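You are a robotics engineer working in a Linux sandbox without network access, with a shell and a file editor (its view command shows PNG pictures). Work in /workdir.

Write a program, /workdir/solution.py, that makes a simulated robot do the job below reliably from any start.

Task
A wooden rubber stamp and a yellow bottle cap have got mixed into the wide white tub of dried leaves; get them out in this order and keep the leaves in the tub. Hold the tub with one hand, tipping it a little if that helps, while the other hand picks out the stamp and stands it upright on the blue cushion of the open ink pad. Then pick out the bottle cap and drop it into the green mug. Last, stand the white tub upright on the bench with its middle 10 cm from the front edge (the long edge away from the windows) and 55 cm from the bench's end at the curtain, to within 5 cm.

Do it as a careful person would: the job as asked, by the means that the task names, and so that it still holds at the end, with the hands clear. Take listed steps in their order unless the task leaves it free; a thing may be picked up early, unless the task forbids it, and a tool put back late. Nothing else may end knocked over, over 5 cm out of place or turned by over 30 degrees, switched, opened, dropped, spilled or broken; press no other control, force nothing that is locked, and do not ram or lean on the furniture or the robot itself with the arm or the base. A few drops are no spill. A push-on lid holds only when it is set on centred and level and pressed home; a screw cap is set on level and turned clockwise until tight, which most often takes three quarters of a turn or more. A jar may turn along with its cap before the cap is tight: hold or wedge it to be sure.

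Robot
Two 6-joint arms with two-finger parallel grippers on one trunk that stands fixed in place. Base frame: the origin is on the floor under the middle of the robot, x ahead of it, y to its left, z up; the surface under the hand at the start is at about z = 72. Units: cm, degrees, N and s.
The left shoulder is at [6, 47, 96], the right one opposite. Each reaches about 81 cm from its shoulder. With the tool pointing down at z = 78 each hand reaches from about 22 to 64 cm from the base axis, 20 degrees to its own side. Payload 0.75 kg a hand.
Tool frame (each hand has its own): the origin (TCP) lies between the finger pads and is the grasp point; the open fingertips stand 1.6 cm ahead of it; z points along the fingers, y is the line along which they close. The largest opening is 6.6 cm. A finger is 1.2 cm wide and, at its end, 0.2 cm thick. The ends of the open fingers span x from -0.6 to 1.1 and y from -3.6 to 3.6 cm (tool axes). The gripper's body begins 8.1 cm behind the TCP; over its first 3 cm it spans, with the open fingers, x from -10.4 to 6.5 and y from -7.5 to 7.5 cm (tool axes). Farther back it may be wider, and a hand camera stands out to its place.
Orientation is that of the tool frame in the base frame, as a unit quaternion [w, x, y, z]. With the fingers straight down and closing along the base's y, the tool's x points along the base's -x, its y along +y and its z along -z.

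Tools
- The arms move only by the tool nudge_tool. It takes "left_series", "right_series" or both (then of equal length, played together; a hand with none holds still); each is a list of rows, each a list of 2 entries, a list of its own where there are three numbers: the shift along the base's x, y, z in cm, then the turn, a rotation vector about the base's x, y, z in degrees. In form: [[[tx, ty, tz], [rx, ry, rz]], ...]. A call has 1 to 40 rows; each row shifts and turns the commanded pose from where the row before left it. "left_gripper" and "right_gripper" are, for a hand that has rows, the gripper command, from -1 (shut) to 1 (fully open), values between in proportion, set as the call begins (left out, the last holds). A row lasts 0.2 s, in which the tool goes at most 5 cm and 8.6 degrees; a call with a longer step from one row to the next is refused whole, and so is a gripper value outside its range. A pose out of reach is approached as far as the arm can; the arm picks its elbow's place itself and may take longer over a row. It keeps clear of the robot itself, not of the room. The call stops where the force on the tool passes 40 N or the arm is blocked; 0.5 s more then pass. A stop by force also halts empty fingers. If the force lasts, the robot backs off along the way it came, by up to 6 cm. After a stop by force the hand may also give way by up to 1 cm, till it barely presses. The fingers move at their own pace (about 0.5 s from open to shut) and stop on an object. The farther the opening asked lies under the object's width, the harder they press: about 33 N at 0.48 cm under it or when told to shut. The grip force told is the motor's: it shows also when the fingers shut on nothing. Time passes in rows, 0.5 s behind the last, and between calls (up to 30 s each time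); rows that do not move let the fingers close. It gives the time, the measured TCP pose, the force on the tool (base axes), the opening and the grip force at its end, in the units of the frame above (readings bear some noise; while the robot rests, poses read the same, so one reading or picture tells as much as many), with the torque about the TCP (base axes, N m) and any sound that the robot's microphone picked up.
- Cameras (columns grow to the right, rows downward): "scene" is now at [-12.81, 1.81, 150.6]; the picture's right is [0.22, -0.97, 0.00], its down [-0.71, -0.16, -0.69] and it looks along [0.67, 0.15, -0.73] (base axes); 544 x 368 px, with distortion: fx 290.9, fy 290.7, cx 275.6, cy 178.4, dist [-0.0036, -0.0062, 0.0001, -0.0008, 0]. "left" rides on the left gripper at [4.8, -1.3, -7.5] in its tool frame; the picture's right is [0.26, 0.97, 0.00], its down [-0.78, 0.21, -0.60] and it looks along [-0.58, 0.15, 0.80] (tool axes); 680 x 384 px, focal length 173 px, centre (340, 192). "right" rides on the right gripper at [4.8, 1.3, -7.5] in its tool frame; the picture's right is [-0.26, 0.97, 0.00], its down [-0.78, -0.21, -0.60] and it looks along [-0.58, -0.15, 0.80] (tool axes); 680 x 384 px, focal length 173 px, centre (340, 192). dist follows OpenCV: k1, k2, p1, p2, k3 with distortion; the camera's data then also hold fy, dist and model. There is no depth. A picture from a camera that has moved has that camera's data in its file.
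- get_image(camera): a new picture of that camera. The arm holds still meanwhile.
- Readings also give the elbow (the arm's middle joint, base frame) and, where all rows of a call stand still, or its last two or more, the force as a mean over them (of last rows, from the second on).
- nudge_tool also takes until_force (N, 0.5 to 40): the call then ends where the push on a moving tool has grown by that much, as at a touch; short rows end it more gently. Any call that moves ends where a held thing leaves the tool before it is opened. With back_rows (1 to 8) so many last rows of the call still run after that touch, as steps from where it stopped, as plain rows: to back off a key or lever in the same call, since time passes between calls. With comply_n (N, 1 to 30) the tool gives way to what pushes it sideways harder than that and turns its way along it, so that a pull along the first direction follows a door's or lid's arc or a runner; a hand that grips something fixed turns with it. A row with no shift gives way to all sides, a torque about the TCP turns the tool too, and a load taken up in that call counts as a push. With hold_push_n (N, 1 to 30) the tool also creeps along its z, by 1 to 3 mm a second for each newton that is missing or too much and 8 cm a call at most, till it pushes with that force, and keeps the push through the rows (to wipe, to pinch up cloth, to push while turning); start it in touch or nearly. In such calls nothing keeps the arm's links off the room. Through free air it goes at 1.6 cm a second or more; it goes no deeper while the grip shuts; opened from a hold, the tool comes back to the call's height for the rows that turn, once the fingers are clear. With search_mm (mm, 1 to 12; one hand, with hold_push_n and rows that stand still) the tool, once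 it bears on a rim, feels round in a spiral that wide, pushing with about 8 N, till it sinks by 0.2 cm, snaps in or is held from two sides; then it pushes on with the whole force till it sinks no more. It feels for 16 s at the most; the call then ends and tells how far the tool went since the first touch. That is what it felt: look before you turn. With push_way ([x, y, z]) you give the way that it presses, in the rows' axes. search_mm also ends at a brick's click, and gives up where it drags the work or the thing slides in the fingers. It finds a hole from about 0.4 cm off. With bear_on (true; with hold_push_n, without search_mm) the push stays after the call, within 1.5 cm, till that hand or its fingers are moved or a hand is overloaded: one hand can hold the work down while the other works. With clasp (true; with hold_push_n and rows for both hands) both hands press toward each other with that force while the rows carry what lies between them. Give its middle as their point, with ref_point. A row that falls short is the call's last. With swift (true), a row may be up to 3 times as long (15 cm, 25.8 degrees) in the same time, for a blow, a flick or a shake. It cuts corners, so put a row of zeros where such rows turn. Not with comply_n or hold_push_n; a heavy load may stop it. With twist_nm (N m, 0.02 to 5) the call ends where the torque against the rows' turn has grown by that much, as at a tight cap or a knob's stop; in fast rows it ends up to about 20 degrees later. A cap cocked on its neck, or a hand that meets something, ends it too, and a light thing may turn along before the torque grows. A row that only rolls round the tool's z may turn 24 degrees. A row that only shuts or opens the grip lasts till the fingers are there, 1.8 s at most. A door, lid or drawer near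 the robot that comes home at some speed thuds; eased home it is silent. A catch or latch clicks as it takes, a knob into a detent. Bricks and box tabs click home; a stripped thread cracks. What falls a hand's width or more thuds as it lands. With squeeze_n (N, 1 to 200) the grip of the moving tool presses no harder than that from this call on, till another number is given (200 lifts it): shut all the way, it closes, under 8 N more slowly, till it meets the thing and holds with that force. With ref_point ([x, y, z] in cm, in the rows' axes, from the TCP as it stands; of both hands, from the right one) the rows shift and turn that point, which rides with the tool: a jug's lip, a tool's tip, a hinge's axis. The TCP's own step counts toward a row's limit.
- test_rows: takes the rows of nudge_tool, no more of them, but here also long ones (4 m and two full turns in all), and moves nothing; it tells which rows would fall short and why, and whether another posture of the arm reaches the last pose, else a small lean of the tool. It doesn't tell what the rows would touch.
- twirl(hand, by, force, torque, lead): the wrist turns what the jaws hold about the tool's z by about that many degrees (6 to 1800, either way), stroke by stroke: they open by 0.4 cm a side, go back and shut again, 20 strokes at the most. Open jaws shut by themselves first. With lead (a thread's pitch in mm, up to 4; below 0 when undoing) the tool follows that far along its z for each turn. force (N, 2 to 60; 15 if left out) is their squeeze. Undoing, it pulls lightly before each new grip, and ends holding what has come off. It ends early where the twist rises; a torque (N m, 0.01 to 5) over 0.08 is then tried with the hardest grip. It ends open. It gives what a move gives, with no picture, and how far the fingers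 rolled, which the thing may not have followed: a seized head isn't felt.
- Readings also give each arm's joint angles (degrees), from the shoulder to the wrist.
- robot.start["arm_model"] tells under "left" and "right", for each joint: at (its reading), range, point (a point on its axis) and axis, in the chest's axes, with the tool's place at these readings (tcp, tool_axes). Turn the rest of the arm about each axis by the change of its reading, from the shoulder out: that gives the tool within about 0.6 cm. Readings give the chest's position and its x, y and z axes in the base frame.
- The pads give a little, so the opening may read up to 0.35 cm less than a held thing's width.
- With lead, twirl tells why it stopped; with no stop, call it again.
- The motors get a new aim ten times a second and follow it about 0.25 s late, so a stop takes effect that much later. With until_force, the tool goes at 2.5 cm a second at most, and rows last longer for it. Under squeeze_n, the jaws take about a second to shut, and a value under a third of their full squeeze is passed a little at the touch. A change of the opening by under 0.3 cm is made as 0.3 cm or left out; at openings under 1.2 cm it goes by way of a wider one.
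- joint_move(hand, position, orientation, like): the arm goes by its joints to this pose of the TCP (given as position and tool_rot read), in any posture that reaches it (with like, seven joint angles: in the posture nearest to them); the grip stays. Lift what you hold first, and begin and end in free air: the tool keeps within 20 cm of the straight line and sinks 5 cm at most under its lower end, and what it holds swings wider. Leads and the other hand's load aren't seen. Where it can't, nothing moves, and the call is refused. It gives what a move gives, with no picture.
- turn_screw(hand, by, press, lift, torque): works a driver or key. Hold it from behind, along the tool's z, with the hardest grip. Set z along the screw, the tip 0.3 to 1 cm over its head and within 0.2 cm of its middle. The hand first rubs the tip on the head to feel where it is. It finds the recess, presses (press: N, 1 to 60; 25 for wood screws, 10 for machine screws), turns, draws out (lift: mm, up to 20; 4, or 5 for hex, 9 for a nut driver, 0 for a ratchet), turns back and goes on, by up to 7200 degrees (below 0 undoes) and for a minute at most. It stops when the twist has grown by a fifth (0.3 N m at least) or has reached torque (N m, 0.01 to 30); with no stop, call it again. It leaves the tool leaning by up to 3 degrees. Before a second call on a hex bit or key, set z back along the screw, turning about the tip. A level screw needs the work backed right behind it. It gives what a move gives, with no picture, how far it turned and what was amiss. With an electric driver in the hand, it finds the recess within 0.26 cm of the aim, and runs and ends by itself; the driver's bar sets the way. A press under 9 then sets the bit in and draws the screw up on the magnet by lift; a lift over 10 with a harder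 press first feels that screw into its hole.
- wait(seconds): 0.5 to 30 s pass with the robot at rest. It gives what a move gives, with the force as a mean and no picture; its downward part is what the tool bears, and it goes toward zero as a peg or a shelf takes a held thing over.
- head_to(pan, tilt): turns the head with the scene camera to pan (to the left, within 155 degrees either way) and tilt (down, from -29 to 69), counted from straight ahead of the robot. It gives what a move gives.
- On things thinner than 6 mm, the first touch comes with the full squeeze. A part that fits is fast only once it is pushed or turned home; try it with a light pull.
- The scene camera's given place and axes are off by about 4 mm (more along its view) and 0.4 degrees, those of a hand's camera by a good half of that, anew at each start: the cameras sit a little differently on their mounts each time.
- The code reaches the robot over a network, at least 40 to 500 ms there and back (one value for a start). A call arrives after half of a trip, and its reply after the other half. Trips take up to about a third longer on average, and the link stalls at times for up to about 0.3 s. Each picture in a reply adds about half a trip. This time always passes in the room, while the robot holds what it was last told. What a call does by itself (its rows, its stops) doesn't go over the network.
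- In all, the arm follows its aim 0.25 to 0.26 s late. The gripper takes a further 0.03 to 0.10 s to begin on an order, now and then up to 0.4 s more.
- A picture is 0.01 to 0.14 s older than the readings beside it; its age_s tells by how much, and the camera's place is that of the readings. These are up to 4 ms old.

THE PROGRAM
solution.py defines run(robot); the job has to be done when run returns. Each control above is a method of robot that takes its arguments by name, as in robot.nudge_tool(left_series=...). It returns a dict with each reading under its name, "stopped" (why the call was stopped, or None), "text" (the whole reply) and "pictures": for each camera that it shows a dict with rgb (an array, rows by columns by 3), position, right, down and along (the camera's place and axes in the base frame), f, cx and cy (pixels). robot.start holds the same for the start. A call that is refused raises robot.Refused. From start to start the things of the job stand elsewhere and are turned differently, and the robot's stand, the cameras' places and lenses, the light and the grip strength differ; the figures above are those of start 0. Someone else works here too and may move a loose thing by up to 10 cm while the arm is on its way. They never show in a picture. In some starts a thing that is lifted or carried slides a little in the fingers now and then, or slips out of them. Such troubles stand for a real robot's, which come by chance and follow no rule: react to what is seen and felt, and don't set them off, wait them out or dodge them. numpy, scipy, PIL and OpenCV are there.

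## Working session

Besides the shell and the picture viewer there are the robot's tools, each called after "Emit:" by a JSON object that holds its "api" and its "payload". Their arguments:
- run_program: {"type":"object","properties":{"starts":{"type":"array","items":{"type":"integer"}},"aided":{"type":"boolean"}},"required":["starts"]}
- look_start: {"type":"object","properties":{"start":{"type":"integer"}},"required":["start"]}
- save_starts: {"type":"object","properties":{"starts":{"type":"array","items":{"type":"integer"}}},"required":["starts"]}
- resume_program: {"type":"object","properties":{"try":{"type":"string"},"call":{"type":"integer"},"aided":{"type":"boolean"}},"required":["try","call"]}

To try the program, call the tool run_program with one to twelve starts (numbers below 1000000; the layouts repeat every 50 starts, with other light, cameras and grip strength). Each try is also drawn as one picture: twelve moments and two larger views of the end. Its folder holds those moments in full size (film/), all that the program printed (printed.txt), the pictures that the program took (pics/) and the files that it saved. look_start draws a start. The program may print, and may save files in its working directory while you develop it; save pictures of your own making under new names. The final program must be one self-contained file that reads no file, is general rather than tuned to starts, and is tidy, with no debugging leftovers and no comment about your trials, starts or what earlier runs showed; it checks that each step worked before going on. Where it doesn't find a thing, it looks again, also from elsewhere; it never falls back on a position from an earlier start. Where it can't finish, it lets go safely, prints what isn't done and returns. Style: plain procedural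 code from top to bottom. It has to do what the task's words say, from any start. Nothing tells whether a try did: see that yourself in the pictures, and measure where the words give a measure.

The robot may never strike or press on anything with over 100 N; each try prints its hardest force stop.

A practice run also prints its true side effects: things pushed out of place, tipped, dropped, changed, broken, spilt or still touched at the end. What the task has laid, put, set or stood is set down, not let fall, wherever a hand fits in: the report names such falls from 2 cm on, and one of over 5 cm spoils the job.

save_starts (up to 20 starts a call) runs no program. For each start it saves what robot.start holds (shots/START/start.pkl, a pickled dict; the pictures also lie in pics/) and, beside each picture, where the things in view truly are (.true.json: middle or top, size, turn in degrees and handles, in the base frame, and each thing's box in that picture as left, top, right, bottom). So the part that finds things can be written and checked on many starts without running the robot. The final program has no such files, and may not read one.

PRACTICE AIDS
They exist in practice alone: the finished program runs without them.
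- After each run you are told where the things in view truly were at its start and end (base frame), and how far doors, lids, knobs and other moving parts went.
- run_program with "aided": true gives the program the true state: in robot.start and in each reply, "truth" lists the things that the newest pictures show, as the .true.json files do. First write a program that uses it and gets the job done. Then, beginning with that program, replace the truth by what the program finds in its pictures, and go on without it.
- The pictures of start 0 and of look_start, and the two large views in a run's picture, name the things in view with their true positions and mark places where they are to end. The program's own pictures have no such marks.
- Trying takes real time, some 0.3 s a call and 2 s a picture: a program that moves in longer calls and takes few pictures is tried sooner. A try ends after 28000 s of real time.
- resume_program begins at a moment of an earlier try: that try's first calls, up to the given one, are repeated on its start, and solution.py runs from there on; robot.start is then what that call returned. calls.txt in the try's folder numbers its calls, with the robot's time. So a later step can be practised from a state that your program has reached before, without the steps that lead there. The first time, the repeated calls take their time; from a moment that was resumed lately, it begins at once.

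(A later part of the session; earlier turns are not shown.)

```bash
cd /workdir && cat src/10_geometry.py src/20_vision.py
```

```text
"""Get a rubber stamp and a bottle cap out of a tub of leaves, then stand the tub at its place.

Lengths are in cm and angles in degrees. A pose is a 4 x 4 matrix in the base frame, and most
geometry functions take whole arrays of poses. `job` holds the robot, its last readings and what
has been seen of the things so far.
"""
from types import SimpleNamespace

import cv2
import numpy as np
from scipy.optimize import least_squares
from scipy.spatial.transform import Rotation

# The robot. Joints: waist, shoulder, elbow, forearm roll, wrist pitch, wrist roll.
HANDS = ('left', 'right')
OTHER = {'left': 'right', 'right': 'left'}
SIDE = {'left': 1, 'right': -1}
SHOULDER = {'left': (6, 47, 96), 'right': (6, -47, 96)}
UPPER_ARM, FOREARM, WRIST_TO_TCP = 30.59, 30.0, 19.97
JOINT_FRICTION = np.array([0.2, 1.3, 0.55, 0.2, 0.2, 0.2])   # how far a joint trails its aim
JOINT_DOUBT = np.array([0.7, 1.2, 1.5, 2.0, 2.5, 2.0])        # how far its reading may be off
FULL_OPENING, TIP = 6.6, 1.6
PLATFORM_FRONT, PLATFORM_TOP = 18.0, 83.3

# The things. Heights are counted from the bench top.
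BENCH = 72.0
GOAL_FROM_FRONT, GOAL_FROM_END = 10.0, 55.0
TUB_RADIUS, TUB_HEIGHT, TUB_WALL, TUB_SLOPE, TUB_FLOOR = 5.9, 5.6, 0.5, 12.5, 0.4
MUG_RADIUS, MUG_HEIGHT = 3.9, 9.5
CUSHION_SIZE, CUSHION_HEIGHT = (10.15, 6.35), 1.4
KNOB_RADIUS, KNOB_HEIGHT = 1.6, 6.2
CAP_RADIUS, CAP_HEIGHT = 1.6, 1.3


class Unfinished(Exception):
    """A step could not be done, although it was tried again."""


# ---------------------------------------------------------------------------------- geometry

def over(x):
    return np.maximum(x, 0)


def norm(v):
    return np.sqrt((np.asarray(v) ** 2).sum(-1))


def wrap(angle, period=360):
    return (angle + period / 2) % period - period / 2


def azimuth(v):
    return np.degrees(np.arctan2(v[..., 1], v[..., 0]))


def shift(x, y, z):
    x, y, z = np.broadcast_arrays(x, y, z)
    pose = np.tile(np.eye(4), x.shape + (1, 1))
    pose[..., :3, 3] = np.stack([x, y, z], -1)
    return pose


def turn(axis, angle):
    angle = np.radians(angle)
    i, j = {'x': (1, 2), 'y': (2, 0), 'z': (0, 1)}[axis]
    pose = np.tile(np.eye(4), np.shape(angle) + (1, 1))
    pose[..., i, i] = pose[..., j, j] = np.cos(angle)
    pose[..., j, i] = np.sin(angle)
    pose[..., i, j] = -np.sin(angle)
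    return pose


def twist(x, y, z):
    return turn('z', z) @ turn('y', y) @ turn('x', x)


def place_of(pose):
    return pose[..., :3, 3]


def at(point):
    return shift(*np.moveaxis(np.asarray(point, float), -1, 0))


def yaw_of(pose):
    return azimuth(pose[..., :3, 0])


def tilt_of(pose):
    return np.degrees(np.arccos(np.clip(pose[..., 2, 2], -1, 1)))


def apply(pose, points):
    return points @ np.swapaxes(pose[..., :3, :3], -1, -2) + pose[..., None, :3, 3]


def inverse(pose):
    return np.linalg.inv(pose)


def rotation_between(a, b):
    """The rotation vector, about the base's axes, that turns pose a into pose b."""
    turned = b[..., :3, :3] @ np.swapaxes(a[..., :3, :3], -1, -2)
    return Rotation.from_matrix(turned).as_rotvec(degrees=True)


def blend(a, b, shares):
    """Poses on the straight way from a to b."""
    poses = at(place_of(a) + np.outer(shares, place_of(b) - place_of(a)))
    turns = Rotation.from_rotvec(np.outer(shares, rotation_between(a, b)), degrees=True)
    poses[:, :3, :3] = turns.as_matrix() @ a[:3, :3]
    return poses


def pointing(heading, tilt, roll=0):
    """A tool tilted from straight down toward a heading; unrolled, its camera is underneath."""
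    return turn('z', heading) @ turn('y', 180 - tilt) @ turn('z', roll)


def tool_pose(hand, joints):
    q = np.moveaxis(joints, -1, 0)
    return (at(SHOULDER[hand]) @ turn('z', q[0]) @ turn('y', q[1]) @ shift(0, 0, UPPER_ARM)
            @ turn('y', q[2]) @ shift(0, 0, FOREARM)
            @ turn('z', q[3]) @ turn('y', q[4]) @ turn('z', q[5]) @ shift(0, 0, WRIST_TO_TCP))


def wrist_of(hand, pose):
    """The wrist's place as seen from the shoulder."""
    return place_of(pose) - WRIST_TO_TCP * pose[..., :3, 2] - SHOULDER[hand]


def joints_for(hand, pose):
    wrist = wrist_of(hand, pose)
    reach = np.clip(norm(wrist), 5, UPPER_ARM + FOREARM - 0.01)
    line = np.degrees(np.arccos(wrist[..., 2] / norm(wrist)))
    excess = UPPER_ARM ** 2 - FOREARM ** 2
    above = np.degrees(np.arccos((reach ** 2 + excess) / (2 * UPPER_ARM * reach)))
    below = np.degrees(np.arccos((reach ** 2 - excess) / (2 * FOREARM * reach)))
    rest = turn('y', -line - below) @ turn('z', -azimuth(wrist)) @ pose
    return np.stack([azimuth(wrist), line - above, above + below, azimuth(rest[..., :3, 2]),
                     tilt_of(rest), 180 - azimuth(rest[..., 2, :3]) % 360], -1)


def minimise(cost, low, high, samples=1200, rounds=14):
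    """Random search in a box that closes in on its best finds; gives the best and its cost."""
    rng = np.random.default_rng(0)
    low, high = np.array(low, float), np.array(high, float)
    tried = rng.uniform(low, high, (samples, len(low)))
    costs = cost(*tried.T)
    for k in range(rounds):
        best = np.argsort(costs)[:max(6, int(samples / 20 * 0.78 ** k))]
        noise = rng.normal(size=(samples // 6, len(low))) * (high - low) * 0.1 * 0.78 ** k
        fresh = np.clip(tried[rng.choice(best, len(noise))] + noise, low, high)
        tried, costs = np.vstack([tried[best], fresh]), np.r_[costs[best], cost(*fresh.T)]
    return tried[costs.argmin()], costs.min()


def circle(radius, z=0.0, count=16):
    angles = np.linspace(0, 2 * np.pi, count, endpoint=False)
    return np.column_stack([radius * np.cos(angles), radius * np.sin(angles), np.full(count, z)])


def box_edges(low, high, spacing=100):
    """Points along the edges of a box."""
    lines = [np.linspace(a, b, int(np.ceil((b - a) / spacing)) + 1) for a, b in zip(low, high)]
    grid = np.stack(np.meshgrid(*lines), -1).reshape(-1, 3)
    return grid[((grid == low) | (grid == high)).sum(1) >= 2]


# ------------------------------------------------------------------------------------ vision

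def ring_outline(radius):
    return circle(radius, count=72), circle(1, count=72)


def rectangle_outline(length, width):
    along = np.linspace(-0.44, 0.44, 18)
    points, normals = [], []
    for sign in (1, -1):
        points += [(a * length, sign * width / 2, 0) for a in along]
        points += [(sign * length / 2, a * width, 0) for a in along]
        normals += [(0, sign, 0)] * len(along) + [(sign, 0, 0)] * len(along)
    return np.array(points), np.array(normals, float)


def ramp(x, zero, one):
    return np.clip((x - zero) / (one - zero), 0, 1)


def colour_map(rgb, colour):
    """How much each pixel has of a colour, from 0 to 1."""
    r, g, b = np.moveaxis(rgb.astype(np.float32), -1, 0)
    if colour == 'white':
        return np.minimum(np.minimum(r, g), b) / 255
    if colour == 'blue':
        return over(b - np.maximum(1.1 * r, g)) / 150
    if colour == 'green':
        return ramp((g - np.maximum(r, b)) / (g + 20), 0.08, 0.22)
    hue, strength = 60 * (g - b) / np.maximum(r - b, 1), (r - b) / (r + 25)
    if colour == 'yellow':
        return ramp(hue, 35, 41) * ramp(hue, 64, 58) * ramp(strength, 0.32, 0.44) * ramp(r, 50, 80)
    if colour == 'shaded yellow':
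        return ramp(hue, 28, 34) * ramp(hue, 56, 50) * ramp(strength, 0.3, 0.42)
    return ramp(hue, 8, 15) * ramp(hue, 42, 36) * ramp(strength, 0.14, 0.25) * ramp(r, 55, 85)


# Things that are found by a level outline: its colour, its shape and its height.
OUTLINES = {'tub': ('white', ring_outline(TUB_RADIUS), TUB_HEIGHT),
            'mug': ('white', ring_outline(MUG_RADIUS), MUG_HEIGHT),
            'pad': ('blue', rectangle_outline(*CUSHION_SIZE), CUSHION_HEIGHT)}

# Things that are found by their silhouette, as convex parts. The stamp's origin is the middle of
# its knob, with x along the block. Of the cap only the top counts, since leaves hide the rest.
# The mug's origin is the middle of its rim, with x toward the handle.
STAMP_PARTS = [box_edges((-3, -1.3, -5), (3, 1.3, -4.2)),
               np.vstack([circle(0.65, -4.2), circle(0.65, -2.6)]),
               np.vstack([circle(0.65, -2.6)] + [circle(np.sqrt(KNOB_RADIUS ** 2 - z * z), z)
                                                 for z in (-0.6, 0, 0.6, 1.1, 1.5)])]
CAP_PARTS = [np.vstack([circle(CAP_RADIUS - 0.05, CAP_HEIGHT / 2 - z) for z in (0, 0.15)])]
SOLIDS = {'stamp': ('wood', STAMP_PARTS), 'cap': ('yellow', CAP_PARTS)}
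MUG_BODY = np.vstack([circle(MUG_RADIUS + 0.5, z) for z in (-MUG_HEIGHT, 0)])
MUG_HANDLE = np.array([(4.4 + 2.9 * np.cos(a), 0, 2.8 * np.sin(a) - 4.2)
                       for a in np.linspace(-1.4, 1.4, 15)])


def view_of(picture, correction=np.eye(4)):
    camera = at(picture['position'])
    camera[:3, :3] = np.column_stack([picture['right'], picture['down'], picture['along']])
    return SimpleNamespace(rgb=np.asarray(picture['rgb']), camera=correction @ camera,
                           focal=np.array([picture['f'], picture.get('fy', picture['f'])]),
                           centre=np.array([picture['cx'], picture['cy']]),
                           dist=picture.get('dist', (0, 0)), fingers=[], found=None, moved=np.inf)


def project(view, points):
    local = (points - place_of(view.camera)) @ view.camera[:3, :3]
    flat = local[..., :2] / np.maximum(local[..., 2:], 0.1)
    square = np.minimum((flat ** 2).sum(-1, keepdims=True), 2)
    return flat * (1 + view.dist[0] * square + view.dist[1] * square ** 2) * view.focal + view.centre


def sample(image, pixels, outside=np.nan):
    """The image's values between its pixels."""
    flat = pixels.reshape(-1, 2).astype(np.float32)
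    grid = np.resize(flat, (len(flat) // 1000 + 1, 1000, 2))
    values = cv2.remap(image, grid, None, cv2.INTER_LINEAR, borderValue=outside)
    return values.ravel()[:len(flat)].reshape(pixels.shape[:-1])


def search_outline(view, image, outline, around, span, heights, yaws):
    """The level poses near a point at which an outline has the best contrast, the best first."""
    points, normals = outline[0][::2], outline[1][::2]
    xs, ys = (np.arange(-s, s + 0.01, 0.3) for s in np.broadcast_to(span, 2))
    grid = np.stack(np.meshgrid(xs, ys, heights), -1).reshape(-1, 3) + around
    best, best_yaw = np.zeros(len(grid)), np.zeros(len(grid))
    for yaw in yaws:
        inner, outer = (sample(image, project(view, grid[:, None] + apply(turn('z', yaw), ring)))
                        for ring in (points - 0.25 * normals, points + 0.55 * normals))
        score = np.sqrt(np.clip(np.nan_to_num(inner - outer), 0, 0.4)).mean(1)
        best_yaw[score > best] = yaw
        best = np.maximum(best, score)
    found = []
    for _ in range(3):
        k = best.argmax()
        found.append(at(grid[k]) @ turn('z', best_yaw[k]))
        best[norm(grid[:, :2] - grid[k, :2]) < 1.5] = 0
    return found


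def refine_outline(view, image, outline, pose, doubt):
    """Fit an outline to the edges near it; gives its pose and the share of it that was seen.

    `doubt` tells how far its height and its tilt may be off.
    """
    points, normals = outline
    scale = view.focal[0] / norm(place_of(pose) - place_of(view.camera))
    change, doubts = np.zeros(6), np.array([5, 5, doubt[0], doubt[1], doubt[1], 20])

    def moved(change):
        return at(place_of(pose) + change[:3]) @ twist(*change[3:]) @ turn('z', yaw_of(pose))

    for reach in (0.6, 0.35, 0.2):
        pixels = project(view, apply(moved(change), points))
        along = project(view, apply(moved(change), points + 0.1 * normals @ turn('z', 90)[:3, :3]))
        across = (along - pixels)[:, ::-1] * (1, -1) / (norm(along - pixels)[:, None] + 1e-9)
        across *= np.sign(((pixels - pixels.mean(0)) * across).sum())
        steps = np.linspace(-1, 1, 41) * max(reach * scale, 1.5)
        probes = pixels[:, None] + steps[:, None] * across[:, None]
        drop = np.nan_to_num(sample(image, probes - 0.8 * across[:, None])
                             - sample(image, probes + 0.8 * across[:, None]))
        best = drop.argmax(1)
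        good = (drop.max(1) > 0.06) & (best > 0) & (best < len(steps) - 1)
        edges = probes[np.arange(len(points)), best]

        def misses(change):
            off = ((project(view, apply(moved(change), points)) - edges) * across).sum(1)
            return np.r_[off[good] / 0.4, change / doubts]

        fit = least_squares(misses, change, bounds=(-2 * doubts, 2 * doubts), loss='cauchy', max_nfev=30)
        change = fit.x
    return moved(change), (abs(fit.fun[:-6]) < 2).sum() / len(points)


def silhouette(view, parts):
    """The mask of convex parts whose corners are given as pixels."""
    mask = np.zeros(view.image.shape, np.uint8)
    for corners in parts:
        cv2.fillConvexPoly(mask, cv2.convexHull(np.int32(np.clip(corners, -999, 999) * 16)), 1, shift=4)
    return mask


def close_up(view, target, radius, colour):
    """A colour map as a camera in the same place would show it, looking straight at a target.

    What lies outside the picture or behind the hand's own fingers is left open, as NaN.
    """
    eye = place_of(view.camera)
    line = target - eye
    camera = at(eye) @ turn('z', azimuth(line)) @ turn('y', np.degrees(np.arccos(line[2] / norm(line))))
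    size = int(14 * radius)
    focal = size / 2 * norm(line) / radius
    pixels = np.stack(np.meshgrid(np.arange(size), np.arange(size)), -1) - size / 2
    rays = apply(camera, np.dstack([pixels, np.full((size, size), focal)]).reshape(-1, 3))
    image = sample(colour_map(view.rgb, colour), project(view, rays)).reshape(size, size)
    near = SimpleNamespace(image=image, camera=camera, focal=focal, centre=size / 2, dist=(0, 0))
    hidden = silhouette(near, [project(near, apply(view.camera, finger)) for finger in view.fingers])
    image[(hidden > 0) & (image < 0.4)] = np.nan
    return near


def fit_solid(views, name, pose_for, spans, samples=900, prior=0):
    """Fit the stamp's or the cap's silhouette; `pose_for` takes values within plus or minus `spans`.

    Gives the pose, the share of the silhouette that has the thing's colour, and a score.
    """
    colour, parts = SOLIDS[name]
    spans = np.array(spans, float)
    middle = apply(pose_for(*0 * spans), np.vstack(parts)).mean(0)
    close_ups = [close_up(view, middle, spans[0] + 6, colour) for view in views]
    rewards = [np.nan_to_num(1.6 * near.image - 0.6) for near in close_ups]

    def masks(near, poses):
        corners = zip(*[project(near, apply(poses, part)) for part in parts])
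        return (silhouette(near, each) for each in corners)

    def cost(*values):
        values = np.array(values)
        poses = pose_for(*values * spans[:, None])
        scores = [[cv2.sumElems(reward * mask)[0] for mask in masks(near, poses)]
                  for near, reward in zip(close_ups, rewards)]
        return prior * (values ** 2).sum(0) - np.sum(scores, 0)

    best, price = minimise(cost, -np.ones(len(spans)), np.ones(len(spans)), samples)
    pose = pose_for(*best * spans)
    inside = np.concatenate([near.image[next(masks(near, pose[None])) > 0] for near in close_ups])
    known = np.isfinite(inside).sum()
    share = np.nansum(inside) / max(known, len(inside) / 2, 1)
    return SimpleNamespace(pose=pose, share=share, score=-price)


def top_view(view, image, xs, ys, z):
    """An image laid onto a level plane: rows along x, columns along y."""
    grid = np.stack(np.meshgrid(xs, ys, [z], indexing='ij'), -1)[:, :, 0]
    return sample(image, project(view, grid))


def patches(view, colour, around, span, size, count=1):
    """The spots on a level plane near a point that have the most of a colour, each with how much."""
    xs, ys = (c + np.arange(-s, s, 0.25) for c, s in zip(around, np.broadcast_to(span, 2)))
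    image = np.nan_to_num(top_view(view, colour_map(view.rgb, colour), xs, ys, around[2]))
    image = cv2.GaussianBlur(image, (0, 0), size / 0.25, borderType=cv2.BORDER_CONSTANT)
    found = []
    for _ in range(count):
        i, j = np.unravel_index(image.argmax(), image.shape)
        found.append((np.array([xs[i], ys[j], around[2]]), image[i, j]))
        image[np.hypot(xs[:, None] - xs[i], ys - ys[j]) < 6] = 0
    return found


def find_outline(view, name, around, span, by_hand):
    """The pose of the tub's rim, the mug's rim or the cushion near a point, and how sure that is.

    Sure is the share of the outline that was seen, less a little where it lies away from the point.
    """
    colour, outline, height = OUTLINES[name]
    around = middle = np.r_[around[:2], BENCH + height]
    if name == 'pad' and np.max(span) > 4:
        middle, span = patches(view, 'blue', around, span, 2.5)[0][0], 4
    if name == 'mug' and np.max(span) > 6:
        spot, amount = patches(view, 'green', around - (0, 0, 6), np.add(span, 3), 2.5)[0]
        if amount < 0.1:
            return at(around), 0
        middle, span = spot + (0, 0, 6), 6
    image = colour_map(view.rgb, colour)
    starts = search_outline(view, image, outline, middle, span, (-1, 0, 1) if by_hand else (0,),
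                            np.arange(0, 180, 10) if name == 'pad' else (0,))
    doubt = (0.05, 0.3) if not by_hand else (0.6, 2) if name == 'pad' else (2, 4)
    fits = [refine_outline(view, image, outline, pose, doubt) for pose in starts]
    return max([(pose, share - 0.07 * min(norm(place_of(pose) - around), 2.5)) for pose, share in fits],
               key=lambda fit: fit[1])


def with_lid(view, pad):
    """The cushion's pose, turned so that the edges of the pad's open lid lie on its +y side."""
    points, normals = rectangle_outline(11, 7.2)
    free = normals[:, 1] >= 0
    probes = (points + (0, 7.2, -0.8))[free] + np.linspace(-0.9, 0.9, 7)[:, None, None] * normals[free]
    image = colour_map(view.rgb, 'white')
    return max([pad, pad @ turn('z', 180)], key=lambda pose: np.percentile(np.nan_to_num(
        np.ptp(sample(image, project(view, apply(pose, probes))), axis=0)), 35))


def with_handle(view, mug):
    """The mug's pose, turned so that the green beside its body lies on its +x side."""
    green = close_up(view, place_of(mug) - (0, 0, 4), 10, 'green')
    body = silhouette(green, [project(green, apply(mug, MUG_BODY))])
    beside = cv2.GaussianBlur(np.nan_to_num(green.image) * (1 - body), (0, 0), 2)
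    poses = mug @ turn('z', np.arange(0, 360, 6))
    return poses[np.nansum(sample(beside, project(green, apply(poses, MUG_HANDLE))), 1).argmax()]


def first_step(profiles, places):
    """Where profiles that run from the dark bench outward turn bright, and how many agree on it."""
    inside = np.stack([profiles[:, k:k - 14] for k in range(6)]).max(0)
    outside = np.stack([profiles[:, k:k - 14] for k in range(8, 14)]).min(0)
    edges = (outside > 1.45 * inside + 15) & (outside > 90)
    found = places[7 + edges.argmax(1)][edges.any(1)]
    if not len(found):
        return None, 0
    agree = abs(found[:, None] - found) < 0.8
    group = agree[agree.sum(1).argmax()]
    return np.median(found[group]), group.sum()
```

```bash
cd /workdir && cat src/30_planning.py src/40_motion.py
```

```text
# ---------------------------------------------------------------------------------- planning

def hand_boxes(hand):
    """The gripper's rail, its camera, the bracket opposite and the wrist, in the tool frame."""
    camera = sorted((-0.4 * SIDE[hand], -2.6 * SIDE[hand]))
    return [((-3.2, -7.4, -11.2), (2.2, 7.4, -8)), ((2.2, camera[0], -9), (6.5, camera[1], -6.8)),
            ((-11.3, -2.3, -14), (-3.2, 2.3, -8.1)), ((-3.2, -3.2, -23), (3.2, 3.2, -11.2))]


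BODY_POINTS = {hand: np.vstack([box_edges(*box, spacing=3.1) for box in hand_boxes(hand)])
               for hand in HANDS}
STAMP_POINTS = np.vstack([box_edges((-3.1, -1.3, -KNOB_HEIGHT), (3.1, 1.3, -4.2), 3.2),
                          circle(KNOB_RADIUS, count=6), [(0, 0, KNOB_RADIUS)]])
NOTHING = np.zeros((0, 3))
TUB_POINTS = np.vstack([circle(TUB_RADIUS, count=24), circle(4.7, -TUB_HEIGHT, count=24)])


def finger_points(opening, sides=(-1, 1), spacing=1.3, faces=(0, 1)):
    """Points along the fingers' edges; face 0 is the inner one."""
    back = np.arange(0, 6.8, spacing)
    half_width, thickness = 0.6 + 0.33 * back, 0.2 + 0.345 * back
    return np.vstack([np.column_stack([0.2 + a * half_width, b * (opening / 2 + c * thickness), TIP - back])
                      for a in (-1, 1) for b in sides for c in faces])


def hand_points(hand, opening):
    return np.vstack([finger_points(opening), BODY_POINTS[hand]])


def outside(*excess):
    """The distance to a solid from the excesses over its bounds; below zero inside it."""
    return np.sqrt(sum(over(e) ** 2 for e in excess)) + np.minimum(np.maximum.reduce(excess), 0)


def coordinates(points, frame=np.eye(4)):
    return np.ascontiguousarray(np.moveaxis(apply(inverse(frame), points), -1, 0), np.float32)


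def to_box(xyz, low, high):
    return outside(*[np.maximum(a - c, c - b) for c, a, b in zip(xyz, low, high)])


def to_hand(points, hand, pose, opening):
    x, y, z = xyz = coordinates(points, pose)
    back, aside = TIP - z, abs(y) - opening / 2
    fingers = outside(0.95 * (abs(x - 0.2) - np.minimum(0.6 + 0.33 * back, 2.8)),
                      np.maximum(0.95 * (aside - np.minimum(0.2 + 0.345 * back, 2.7)), -aside),
                      np.maximum(-back, back - 9.7))
    return np.minimum.reduce([fingers] + [to_box(xyz, *box) for box in hand_boxes(hand)])


def to_tub_wall(points, tub):
    x, y, z = coordinates(points, tub)
    middle = TUB_RADIUS - TUB_WALL / 2 + np.tan(np.radians(TUB_SLOPE)) * np.minimum(z, 0)
    return outside(abs(np.hypot(x, y) - middle) - TUB_WALL / 2, z)


def to_stamp(points, stamp):
    x, y, z = xyz = coordinates(points, stamp)
    return np.minimum(to_box(xyz, (-3.1, -1.3, -KNOB_HEIGHT), (3.1, 1.3, -4.2)),
                      outside(np.hypot(x, y) - KNOB_RADIUS, abs(z + 2) - 3.6))


def to_things(job, points, skip=()):
    """The distance from each point to the surroundings and to the things that are not skipped."""
    x, _, z = coordinates(points)
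    gaps = [np.maximum(x - PLATFORM_FRONT, z - PLATFORM_TOP)]
    if job.front is not None:   # the back half of the bench is cluttered, low at first, then high
        gaps += [np.maximum(job.front + 29 - x, z - BENCH - 3), job.front + 41 - x]
    if job.pad is not None:
        gaps.append(to_box(coordinates(points, job.pad), (-5.5, -3.6, -9), (5.5, 10.8, 0.2)))
    if job.mug is not None:
        mug = coordinates(points, job.mug)
        gaps += [outside(np.hypot(mug[0], mug[1]) - MUG_RADIUS - 0.5, mug[2]),
                 to_box(mug, (0, -1.5, -12), (8, 1.5, -1))]
    if 'bench' not in skip:
        gaps.append(z - BENCH)
    if 'tub' not in skip and job.tub is not None:
        gaps.append(to_tub_wall(points, job.tub))
    if 'stamp' not in skip and job.stamp is not None:
        gaps.append(to_stamp(points, job.stamp))
    return np.minimum.reduce(gaps)


def room(job, hand, pose, opening, skip=()):
    """How much room a hand has beyond its margin, which grows from the fingertips backward."""
    points = np.vstack([hand_points(hand, opening), job.load[hand]])
    margin = np.clip(0.2 + 0.16 * (TIP - points[:, 2]), 0.2, 1.5)
    return (to_things(job, apply(pose, points), skip) - margin).min(-1)


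def between_hands(hand, pose, opening, other_pose, other_opening):
    other = OTHER[hand]
    ours = to_hand(apply(pose, hand_points(hand, opening)), other, other_pose, other_opening)
    theirs = to_hand(apply(other_pose, hand_points(other, other_opening)), hand, pose, opening)
    return np.minimum(ours.min(-1), theirs.min(-1))


def strain(hand, pose):
    """A cost for poses near the end of the arm's reach, a joint's stop or a straight wrist."""
    _, shoulder, elbow, forearm, pitch, roll = np.moveaxis(joints_for(hand, pose), -1, 0)
    return (over(norm(wrist_of(hand, pose)) - 55) ** 2 / 6 + over(shoulder - 60) ** 2 / 20
            + over(elbow - 145) ** 2 / 40 + over(30 - pitch) ** 2 / 60 + over(pitch - 108) ** 2 / 50
            + over(abs(forearm) - 120) ** 2 / 300 + over(abs(roll) - 150) ** 2 / 80)


def awkwardness(job, hand, pose, opening, skip=()):
    return strain(hand, pose) + 2 * over(-room(job, hand, pose, opening, skip)) ** 2


def crowding(job, hand, pose, opening):
    """A cost for coming near the other hand where that one is now."""
    other = OTHER[hand]
    gap = between_hands(hand, pose, opening, pose_now(job, other), opening_of(job, other))
    return over(2.5 - gap) ** 2


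def turning(job, hand, pose):
    """A cost for the way that the joints have to go."""
    return (norm(joints_for(hand, pose) - joints_now(job, hand)) / 200) ** 2


def rim_grip(where, lean, flip, height=0.0):
    """The tool's pose, in the tub's frame, that pinches the wall at the azimuth `where`.

    The fingers lie flat on the wall and lean along it; the more they lean, the less deep they
    can go, since the wall is round. `height` lifts the tool along the wall.
    """
    depth, angle = np.interp(abs(lean), (25, 55), (2.0, 1.2)), np.radians(abs(lean))
    behind = depth / np.tan(np.radians(72) - angle)
    bulge = (behind + 1.2 * np.cos(angle)) ** 2 / (8 * TUB_RADIUS)
    return (turn('z', where) @ shift(TUB_RADIUS - TUB_WALL / 2 - bulge / 2, 0, 0) @ turn('y', TUB_SLOPE)
            @ shift(0, np.sign(lean) * np.minimum(abs(lean) / 15, 1) * behind / 2,
                    height - depth + 0.6 * np.sin(angle))
            @ turn('x', lean) @ turn('y', 180) @ turn('z', 90 + 180 * np.round(flip))
            @ shift(-0.2, 0, -TIP))


RIM_OPENING, CAP_OPENING, STAMP_LIFT = 2.8, 4.05, 6.6
PRICE_LIMIT = 5.0   # a grasp that costs more than this would bump into something


def plan_view(job, hand, target, distance, steep=20, apart=0):
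    """A pose from which the hand's camera looks down at a point, ahead of the open fingers.

    The line of sight keeps within `steep` of the vertical, and the camera moves by `apart` at least.
    """
    def pose_for(heading, tilt, roll):
        return at(target) @ pointing(heading, tilt, roll) @ shift(-2.5, 0, -distance)

    def cost(*values):
        pose = pose_for(*values)
        eye, eye_now = (place_of(tool @ shift(4.8, 0, -7.5)) for tool in (pose, pose_now(job, hand)))
        slant = np.degrees(np.arccos((eye - target)[:, 2] / norm(eye - target)))
        return (awkwardness(job, hand, pose, FULL_OPENING) + crowding(job, hand, pose, FULL_OPENING)
                + (over(slant - steep) / 15) ** 2 + (over(apart - norm((eye - eye_now)[:, :2])) / 3) ** 2
                + turning(job, hand, pose))

    return pose_for(*minimise(cost, (-180, 0, -180), (180, 45, 180), 600)[0])


def plan_glance(job, hand, pose, name, least):
    """A pose at least so far above the given one, and turned alike, from which the hand's camera
    sees the whole outline of a thing, clear of the fingers and of what they hold."""
    eye, points = job.eye[hand], apply(getattr(job, name), OUTLINES[name][1][0][::3])
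    held, opening = project(eye, job.load[hand])[:, 0], opening_of(job, hand)

    def cost(x, y, z):
        poses = shift(x, y, z) @ pose
        column, row = np.moveaxis(project(eye, apply(inverse(poses), points)), -1, 0)
        hidden = over(18 - row) + over(row - 145) + over(abs(column - eye.centre[0]) - 290)
        if len(held):
            hidden += over(np.minimum(column - held.min(), held.max() - column) + 10)
        return ((hidden ** 2).mean(1) / 60 + over(2 - room(job, hand, poses, opening)) ** 2
                + strain(hand, poses) + crowding(job, hand, poses, opening) + (x * x + y * y + z * z) / 200)

    best, price = minimise(cost, (-16, -16, least), (16, 16, least + 12), 500, 10)
    note(job, '   glance', name, best, price)  #D
    return shift(*best) @ pose


def stamp_grasp(heading, tilt, roll, flip, depth):
    """The tool's pose in the stamp's frame."""
    return pointing(heading, tilt, roll + 180 * np.round(flip)) @ shift(-0.2, 0, depth)


def stamp_on_pad(half_turn, askew):
    return turn('z', 180 * np.round(half_turn) + askew) @ shift(0, 0, KNOB_HEIGHT)


def tub_room(job, tub):
    """How far the tub would be from other things; the stamp counts only once it is out."""
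    skip = ['tub', 'bench'] + ['stamp'] * in_tub(job, job.stamp)
    return to_things(job, apply(tub, TUB_POINTS), skip).min(-1)


def in_tub(job, thing):
    return bool(thing is not None and norm((place_of(thing) - place_of(job.tub))[:2]) < TUB_RADIUS + 0.5)


def station_cost(job, tub):
    """The cost of standing the tub somewhere for a while: clear of things and not yet at its goal."""
    spare = tub_room(job, tub)
    spot = place_of(tub)[:, :2]
    return (over(1.5 - spare) ** 2 + over(8 - norm(spot - job.goal)) ** 2
            + over(job.front + 9 - spot[:, 0]) ** 2 + (norm(spot - place_of(job.tub)[:2]) / 30) ** 2)


def plan_stamp(job, hand, with_hold, may_move):
    """Choose the hand's grasp on the knob, the other hand's on the tub and the tub's place."""
    other, fallen = OTHER[hand], float(tilt_of(job.stamp) > 1)
    opening = FULL_OPENING - 1.6 * fallen

    def cost(heading, tilt, roll, flip, depth, half_turn, askew, where, lean, hold_flip, x, y):
        grasp, moved = stamp_grasp(heading, tilt, roll, flip, depth), shift(x, y, 0)
        taken = moved @ job.stamp @ grasp
        lifted = shift(0, 0, STAMP_LIFT) @ taken
        placed = job.pad @ stamp_on_pad(half_turn, askew) @ grasp
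        swing = norm(joints_for(hand, lifted) - joints_for(hand, placed)) / 250
        wall = to_tub_wall(apply(job.stamp @ grasp, hand_points(hand, opening)), job.tub).min(-1)
        liking = swing ** 2 + (askew / 14) ** 2 + ((tilt - 30) / 40) ** 2 + (depth - 0.3) ** 2
        total = (awkwardness(job, hand, taken, opening, ['stamp', 'tub'])
                 + awkwardness(job, hand, placed, FULL_OPENING, ['stamp'])
                 + strain(hand, taken @ shift(0, 0, -6)) + strain(hand, shift(0, 0, 4) @ placed)
                 + 2 * over(0.9 - wall) ** 2 + 10 * over(0.2 - wall) ** 2
                 + (roll / 50) ** 2 + liking / (1 + 3 * fallen))
        if with_hold:
            hold = moved @ job.tub @ rim_grip(SIDE[hand] * where, lean, hold_flip)
            total += awkwardness(job, other, hold, RIM_OPENING, ['tub', 'stamp']) + (lean / 80) ** 2
            total += strain(other, shift(0, 0, 7) @ hold)
            total += fallen * over(0.5 - to_stamp(apply(hold, finger_points(RIM_OPENING)),
                                                  moved @ job.stamp).min(-1)) ** 2
        else:
            hold = pose_now(job, other)
            total += turning(job, hand, taken)
        if may_move:
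            total += station_cost(job, moved @ job.tub)
        stamps = [apply(shift(x, y, z) @ job.stamp, STAMP_POINTS) for z in (0, STAMP_LIFT)]
        gaps = [between_hands(hand, pose, opening, hold, 1) for pose in (taken, lifted)]
        gaps += [to_hand(points, other, hold, 1).min(-1) + 0.5 for points in stamps]
        return total + over(2.2 - np.minimum.reduce(gaps)) ** 2

    free, askew = 12 * may_move, 10 + 18 * fallen
    best, price = minimise(cost, (-180, 5, -40, 0, 0.3 - fallen, 0, -askew, -290, -54, 0, -free, -free),
                           (180, 62 + 23 * fallen, 40, fallen, 0.3, 1, askew, -50, 54, 1, free, free),
                           int((7000 if with_hold else 1500) * (1 + 2 * fallen)), 18)
    return SimpleNamespace(grasp=stamp_grasp(*best[:5]), opening=opening, price=price, yaw=0,
                           best=best,  #D
                           grip=(SIDE[hand] * best[7], *best[8:10]), tub=shift(*best[10:], 0) @ job.tub)


def plan_placing(job, hand, grasp):
    """The stamp's pose on the cushion that is handiest with this grasp, in the cushion's frame."""
    def cost(half_turn, askew):
        placed = job.pad @ stamp_on_pad(half_turn, askew) @ grasp
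        return (awkwardness(job, hand, placed, FULL_OPENING) + strain(hand, shift(0, 0, 4) @ placed)
                + turning(job, hand, placed) + (askew / 14) ** 2)

    return stamp_on_pad(*minimise(cost, (0, -28), (1, 28), 120, 6)[0])


def plan_tipping(job, hand, grasp):
    """Poses that tip the lifted stamp over the tub's middle, so that the leaves slide off its block."""
    tool = pose_now(job, hand)
    block, holder = place_of(tool @ inverse(grasp) @ shift(0, 0, -4.8)), pose_now(job, OTHER[hand])

    def poses_for(direction, yaw, up):
        share = np.linspace(0, 1, 5)[:, None]
        return (shift(*place_of(job.tub)[:2], block[2] + up * share) @ turn('z', direction)
                @ turn('y', 48 * share) @ turn('z', yaw * share - direction) @ at(-block) @ tool)

    def cost(direction, yaw, up):
        poses = poses_for(direction, yaw, up)[2::2]
        stamp_gap = to_hand(apply(poses, job.load[hand]), OTHER[hand], holder, 1).min(-1)
        return ((awkwardness(job, hand, poses, 2.6) + crowding(job, hand, poses, 2.6)
                 + over(1.5 - stamp_gap) ** 2).sum(0) + (yaw / 90) ** 2 + (up / 4) ** 2)

    best, price = minimise(cost, (-180, -80, 0), (180, 80, 3), 600)
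    note(job, '   tipping', best, price)  #D
    return poses_for(*best[:, None])[:, 0]


def cap_grasp(heading, tilt, flip, short):
    """The tool's pose from the cap's middle, with the fingertips just above the cap's foot."""
    low = 0.35 + 0.6 * np.sin(np.radians(tilt)) - CAP_HEIGHT / 2
    return (turn('z', heading) @ shift(-short, 0, low) @ pointing(0, tilt, 180 * np.round(flip))
            @ shift(-0.2, 0, -TIP))


def plan_cap(job, hand, with_hold, may_move):
    """Choose the hand's grasp on the cap, the other hand's on the tub and the tub's place and turn."""
    other, cap = OTHER[hand], at(place_of(inverse(job.tub) @ job.cap))
    side = azimuth(place_of(cap))

    def tub_for(x, y, yaw):
        return shift(x, y, 0) @ job.tub @ turn('z', yaw)

    def cost(heading, tilt, flip, short, where, lean, hold_flip, x, y, yaw):
        tub = tub_for(x, y, yaw)
        taken = tub @ cap @ cap_grasp(side + heading, tilt, flip, short)
        fingers = to_tub_wall(apply(taken, finger_points(CAP_OPENING, spacing=0.25, faces=[1])), tub).min(-1)
        body = to_tub_wall(apply(taken, BODY_POINTS[hand]), tub).min(-1)
        total = (awkwardness(job, hand, taken, CAP_OPENING, ['tub'])
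                 + strain(hand, taken @ shift(0, 0, -7)) + (tilt / 90) ** 2 + (short / 0.5) ** 2
                 + 16 * over(0.3 - fingers) ** 2 + over(1.2 - body) ** 2)
        if with_hold:
            hold = tub @ rim_grip(side + where, lean, hold_flip)
            total += awkwardness(job, other, hold, RIM_OPENING, ['tub'])
        else:
            hold = pose_now(job, other)
            total += turning(job, hand, taken)
        total += 3 * over(1.0 - between_hands(hand, taken, CAP_OPENING, hold, 0.9)) ** 2
        return total + station_cost(job, tub) + (yaw / 200) ** 2 if may_move else total

    free = np.array([16, 16, 150]) * may_move
    fan = 40 if with_hold and norm(place_of(cap)[:2]) > 1.2 else 180
    options = [minimise(cost, np.r_[-fan, 0, 0, -0.5, -fan - 5, lean - 10, 0, -free],
                        np.r_[fan, 34, 1, 0.5, fan + 5, lean + 10, 1, free], 5000 if may_move else 2500, 18)
               for lean in ((-48, 48) if with_hold else (0,))]
    best, price = min(options, key=lambda option: option[1])
    return SimpleNamespace(grasp=cap_grasp(yaw_of(job.tub) - yaw_of(job.cap) + side + best[0], *best[1:4]),
                           opening=CAP_OPENING, grip=(side + best[4], *best[5:7]), tub=tub_for(*best[7:]),
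                           best=best,  #D
                           yaw=best[9], price=price)


def tub_path(start, end, yaw, bow, shares):
    """The tub's poses on a way that may bow to one side; one row of poses for each share."""
    line = end - place_of(start)[:2]
    aside = line[..., ::-1] * (-1, 1) / (norm(line)[..., None] + 1e-6) * np.asarray(bow)[..., None]
    steps = [line * s + aside * np.sin(np.pi * s) for s in shares]
    return np.array([shift(step[..., 0], step[..., 1], 0) @ start @ turn('z', yaw * s)
                     for step, s in zip(steps, shares)])


def plan_carry(job, hand, end, yaw):
    """Choose a grip and a way to take the tub to a spot, turned by `yaw` unless that is None."""
    def cost(where, lean, flip, x, y, turned, bow):
        tubs = tub_path(job.tub, end + np.column_stack([x, y]), turned, bow, np.linspace(0, 1, 5))
        holds = tubs @ rim_grip(where, lean, flip)
        spare = tub_room(job, tubs[1:])
        total = (awkwardness(job, hand, holds, RIM_OPENING, ['tub']).max(0)
                 + strain(hand, tubs[[0, -1]] @ rim_grip(where, lean, flip, 6)).sum(0)
                 + 2 * over(1.2 - spare.min(0)) ** 2 + (x * x + y * y) / 3 + (bow / 15) ** 2
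                 + (lean / 70) ** 2)
        rolls = abs(np.diff(joints_for(hand, holds), axis=0)).max((0, 2))
        return total + over(rolls - 50) / 10 + (turned / 200 if yaw is None else (turned - yaw) / 12) ** 2

    best, price = minimise(cost, (-180, -42, 0, -3, -3, -150, -9), (180, 42, 1, 3, 3, 150, 9), 1200, 18)
    return SimpleNamespace(hand=hand, grip=best[:3], end=end + best[3:5], yaw=best[5], bow=best[6],
                           price=price)


# ------------------------------------------------------------------------------------ motion

def read_pose(job, hand):
    w, x, y, z = job.state[hand + '_tool_rot']
    pose = at(job.state[hand + '_position'])
    pose[:3, :3] = Rotation.from_quat([x, y, z, w]).as_matrix()
    return pose


def joints_now(job, hand):
    """The joint angles, corrected by what the hand's camera has told about them."""
    return joints_for(hand, read_pose(job, hand)) + job.offset[hand]


def pose_now(job, hand):
    return tool_pose(hand, joints_now(job, hand))


def opening_of(job, hand):
    return job.state[hand + '_width']


def play(job, hand, path):
    """Follow a path of joint angles, leading each joint by its friction; False if it was stopped."""
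    last, lag = joints_now(job, hand), job.lag[hand]
    aims, lags = [last + JOINT_FRICTION * lag], [lag]
    for joints in path:
        lags.append(np.clip(lags[-1] + (joints - last) / 0.1, -1, 1))
        aims.append(joints + JOINT_FRICTION * lags[-1])
        last = joints
    poses = tool_pose(hand, np.array(aims) - job.offset[hand])
    rows = []
    for step, turned in zip(np.diff(place_of(poses), axis=0), rotation_between(poses[:-1], poses[1:])):
        count = int(max(norm(step) / 4.5, norm(turned) / 8)) + 1
        rows += [[(step / count).tolist(), (turned / count).tolist()]] * count
    if sabotage(job, hand, rows): return False  #D
    for k in range(0, len(rows), 40):
        job.state = job.robot.nudge_tool(**{hand + '_series': rows[k:k + 40]})
        track(job, hand, rows[k:k + 40])  #D
        if job.state['stopped']:
            note(job, 'STOPPED', hand, job.state['stopped'], job.state[hand + '_force'])  #D
            job.lag[hand] = np.zeros(6)
            return False
    job.lag[hand] = np.clip(lags[-1] + (last - joints_now(job, hand)) / JOINT_FRICTION, -1, 1)
    job.moves.append((hand, joints_for(hand, job.commanded[hand]), joints_for(hand, read_pose(job, hand)), last - job.offset[hand], lag, lags[-1], len(rows)))  #D
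    return True


def paced(poses, pace):
    """Shares of a way, one for each row, that start and end gently; `pace` is in cm a row."""
    length = max(norm(np.diff(place_of(poses), axis=0)).sum(),
                 norm(rotation_between(poses[:-1], poses[1:])).sum() / 2.5)
    even = np.linspace(0, 1, int(1.3 * length / pace) + 3)[1:]
    return even - 0.1 * np.sin(2 * np.pi * even)


def move(job, hand, target, pace=2.0, tolerance=0.25, corrections=2):
    """Go straight to a pose and correct what is left over; False if the arm was stopped."""
    for attempt in range(corrections + 1):
        start = pose_now(job, hand)
        miss = max(norm(place_of(target) - place_of(start)), norm(rotation_between(start, target)) / 5)
        if miss < tolerance:
            break
        shares = paced(np.array([start, target]), pace)
        if not play(job, hand, joints_for(hand, blend(start, target, shares))):
            return False
        note(job, '   move', hand, attempt, 'left', place_of(pose_now(job, hand)) - place_of(target), rotation_between(target, pose_now(job, hand)), level=2)  #D
    return True


def sweep(job, hand, poses, pace=1.5):
    """Go through a row of poses without a halt."""
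    joints = np.vstack([joints_now(job, hand), joints_for(hand, poses[1:])])
    shares, marks = paced(poses, pace), np.linspace(0, 1, len(poses))
    return play(job, hand, np.column_stack([np.interp(shares, marks, joint) for joint in joints.T]))


def travel(job, hand, target):
    """Go to a pose by the joints, bending the way round whatever lies on it."""
    start, end, other = joints_now(job, hand), joints_for(hand, target), OTHER[hand]
    opening, shares = opening_of(job, hand), np.linspace(0, 1, 19)

    def path_for(bend, shares):
        return start + shares[:, None] * (end - start) + np.sin(np.pi * shares)[:, None] * bend

    def spare(poses):
        gap = between_hands(hand, poses, opening, pose_now(job, other), opening_of(job, other))
        return np.minimum(room(job, hand, poses, opening), gap - 1)

    ends = spare(tool_pose(hand, np.array([start, end])))
    wanted = np.minimum(2, np.minimum(ends[0] + 6 * shares, ends[1] + 6 * (1 - shares)))

    def cost(*bend):
        bend = np.stack(bend, -1)
        path = path_for(bend[:, None], shares)
        limits = over(20 - path[..., 4]) + over(path[..., 1] - 66) + over(abs(path[..., 5]) - 170)
        short = over(wanted - spare(tool_pose(hand, path)))
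        return (short ** 2 + (limits / 10) ** 2).sum(1) + (norm(bend) / 50) ** 2

    bend = np.zeros(6)
    if cost(*bend[:, None])[0] > 0.15:
        widest = np.array([20, 30, 30, 40, 30, 50])
        bend, price = minimise(cost, -widest, widest, 240, 10)
        note(job, '   bend', hand, bend, price)  #D
    rows = paced(tool_pose(hand, path_for(bend, shares)), 3.0)
    return play(job, hand, path_for(bend, rows)) and move(job, hand, target, tolerance=0.8, corrections=1)


def set_fingers(job, hand, opening, squeeze=200):
    """Open or shut the fingers; gives the opening that they reach."""
    job.state = job.robot.nudge_tool(**{hand + '_series': [[[0, 0, 0], [0, 0, 0]]] * 2,
                                        hand + '_gripper': 2 * opening / FULL_OPENING - 1},
                                     squeeze_n=squeeze)
    note(job, '   fingers', hand, opening, '->', opening_of(job, hand), job.state[hand + '_grip_force'], job.state['stopped'])  #D
    return opening_of(job, hand)


def park(job, hand):
    """Take a hand out of the scene camera's view of the bench."""
    target = shift(33, 40 * SIDE[hand], 100) @ pointing(-20 * SIDE[hand], 0)
    if norm(place_of(pose_now(job, hand)) - place_of(target)) > 4:
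        travel(job, hand, target)
```

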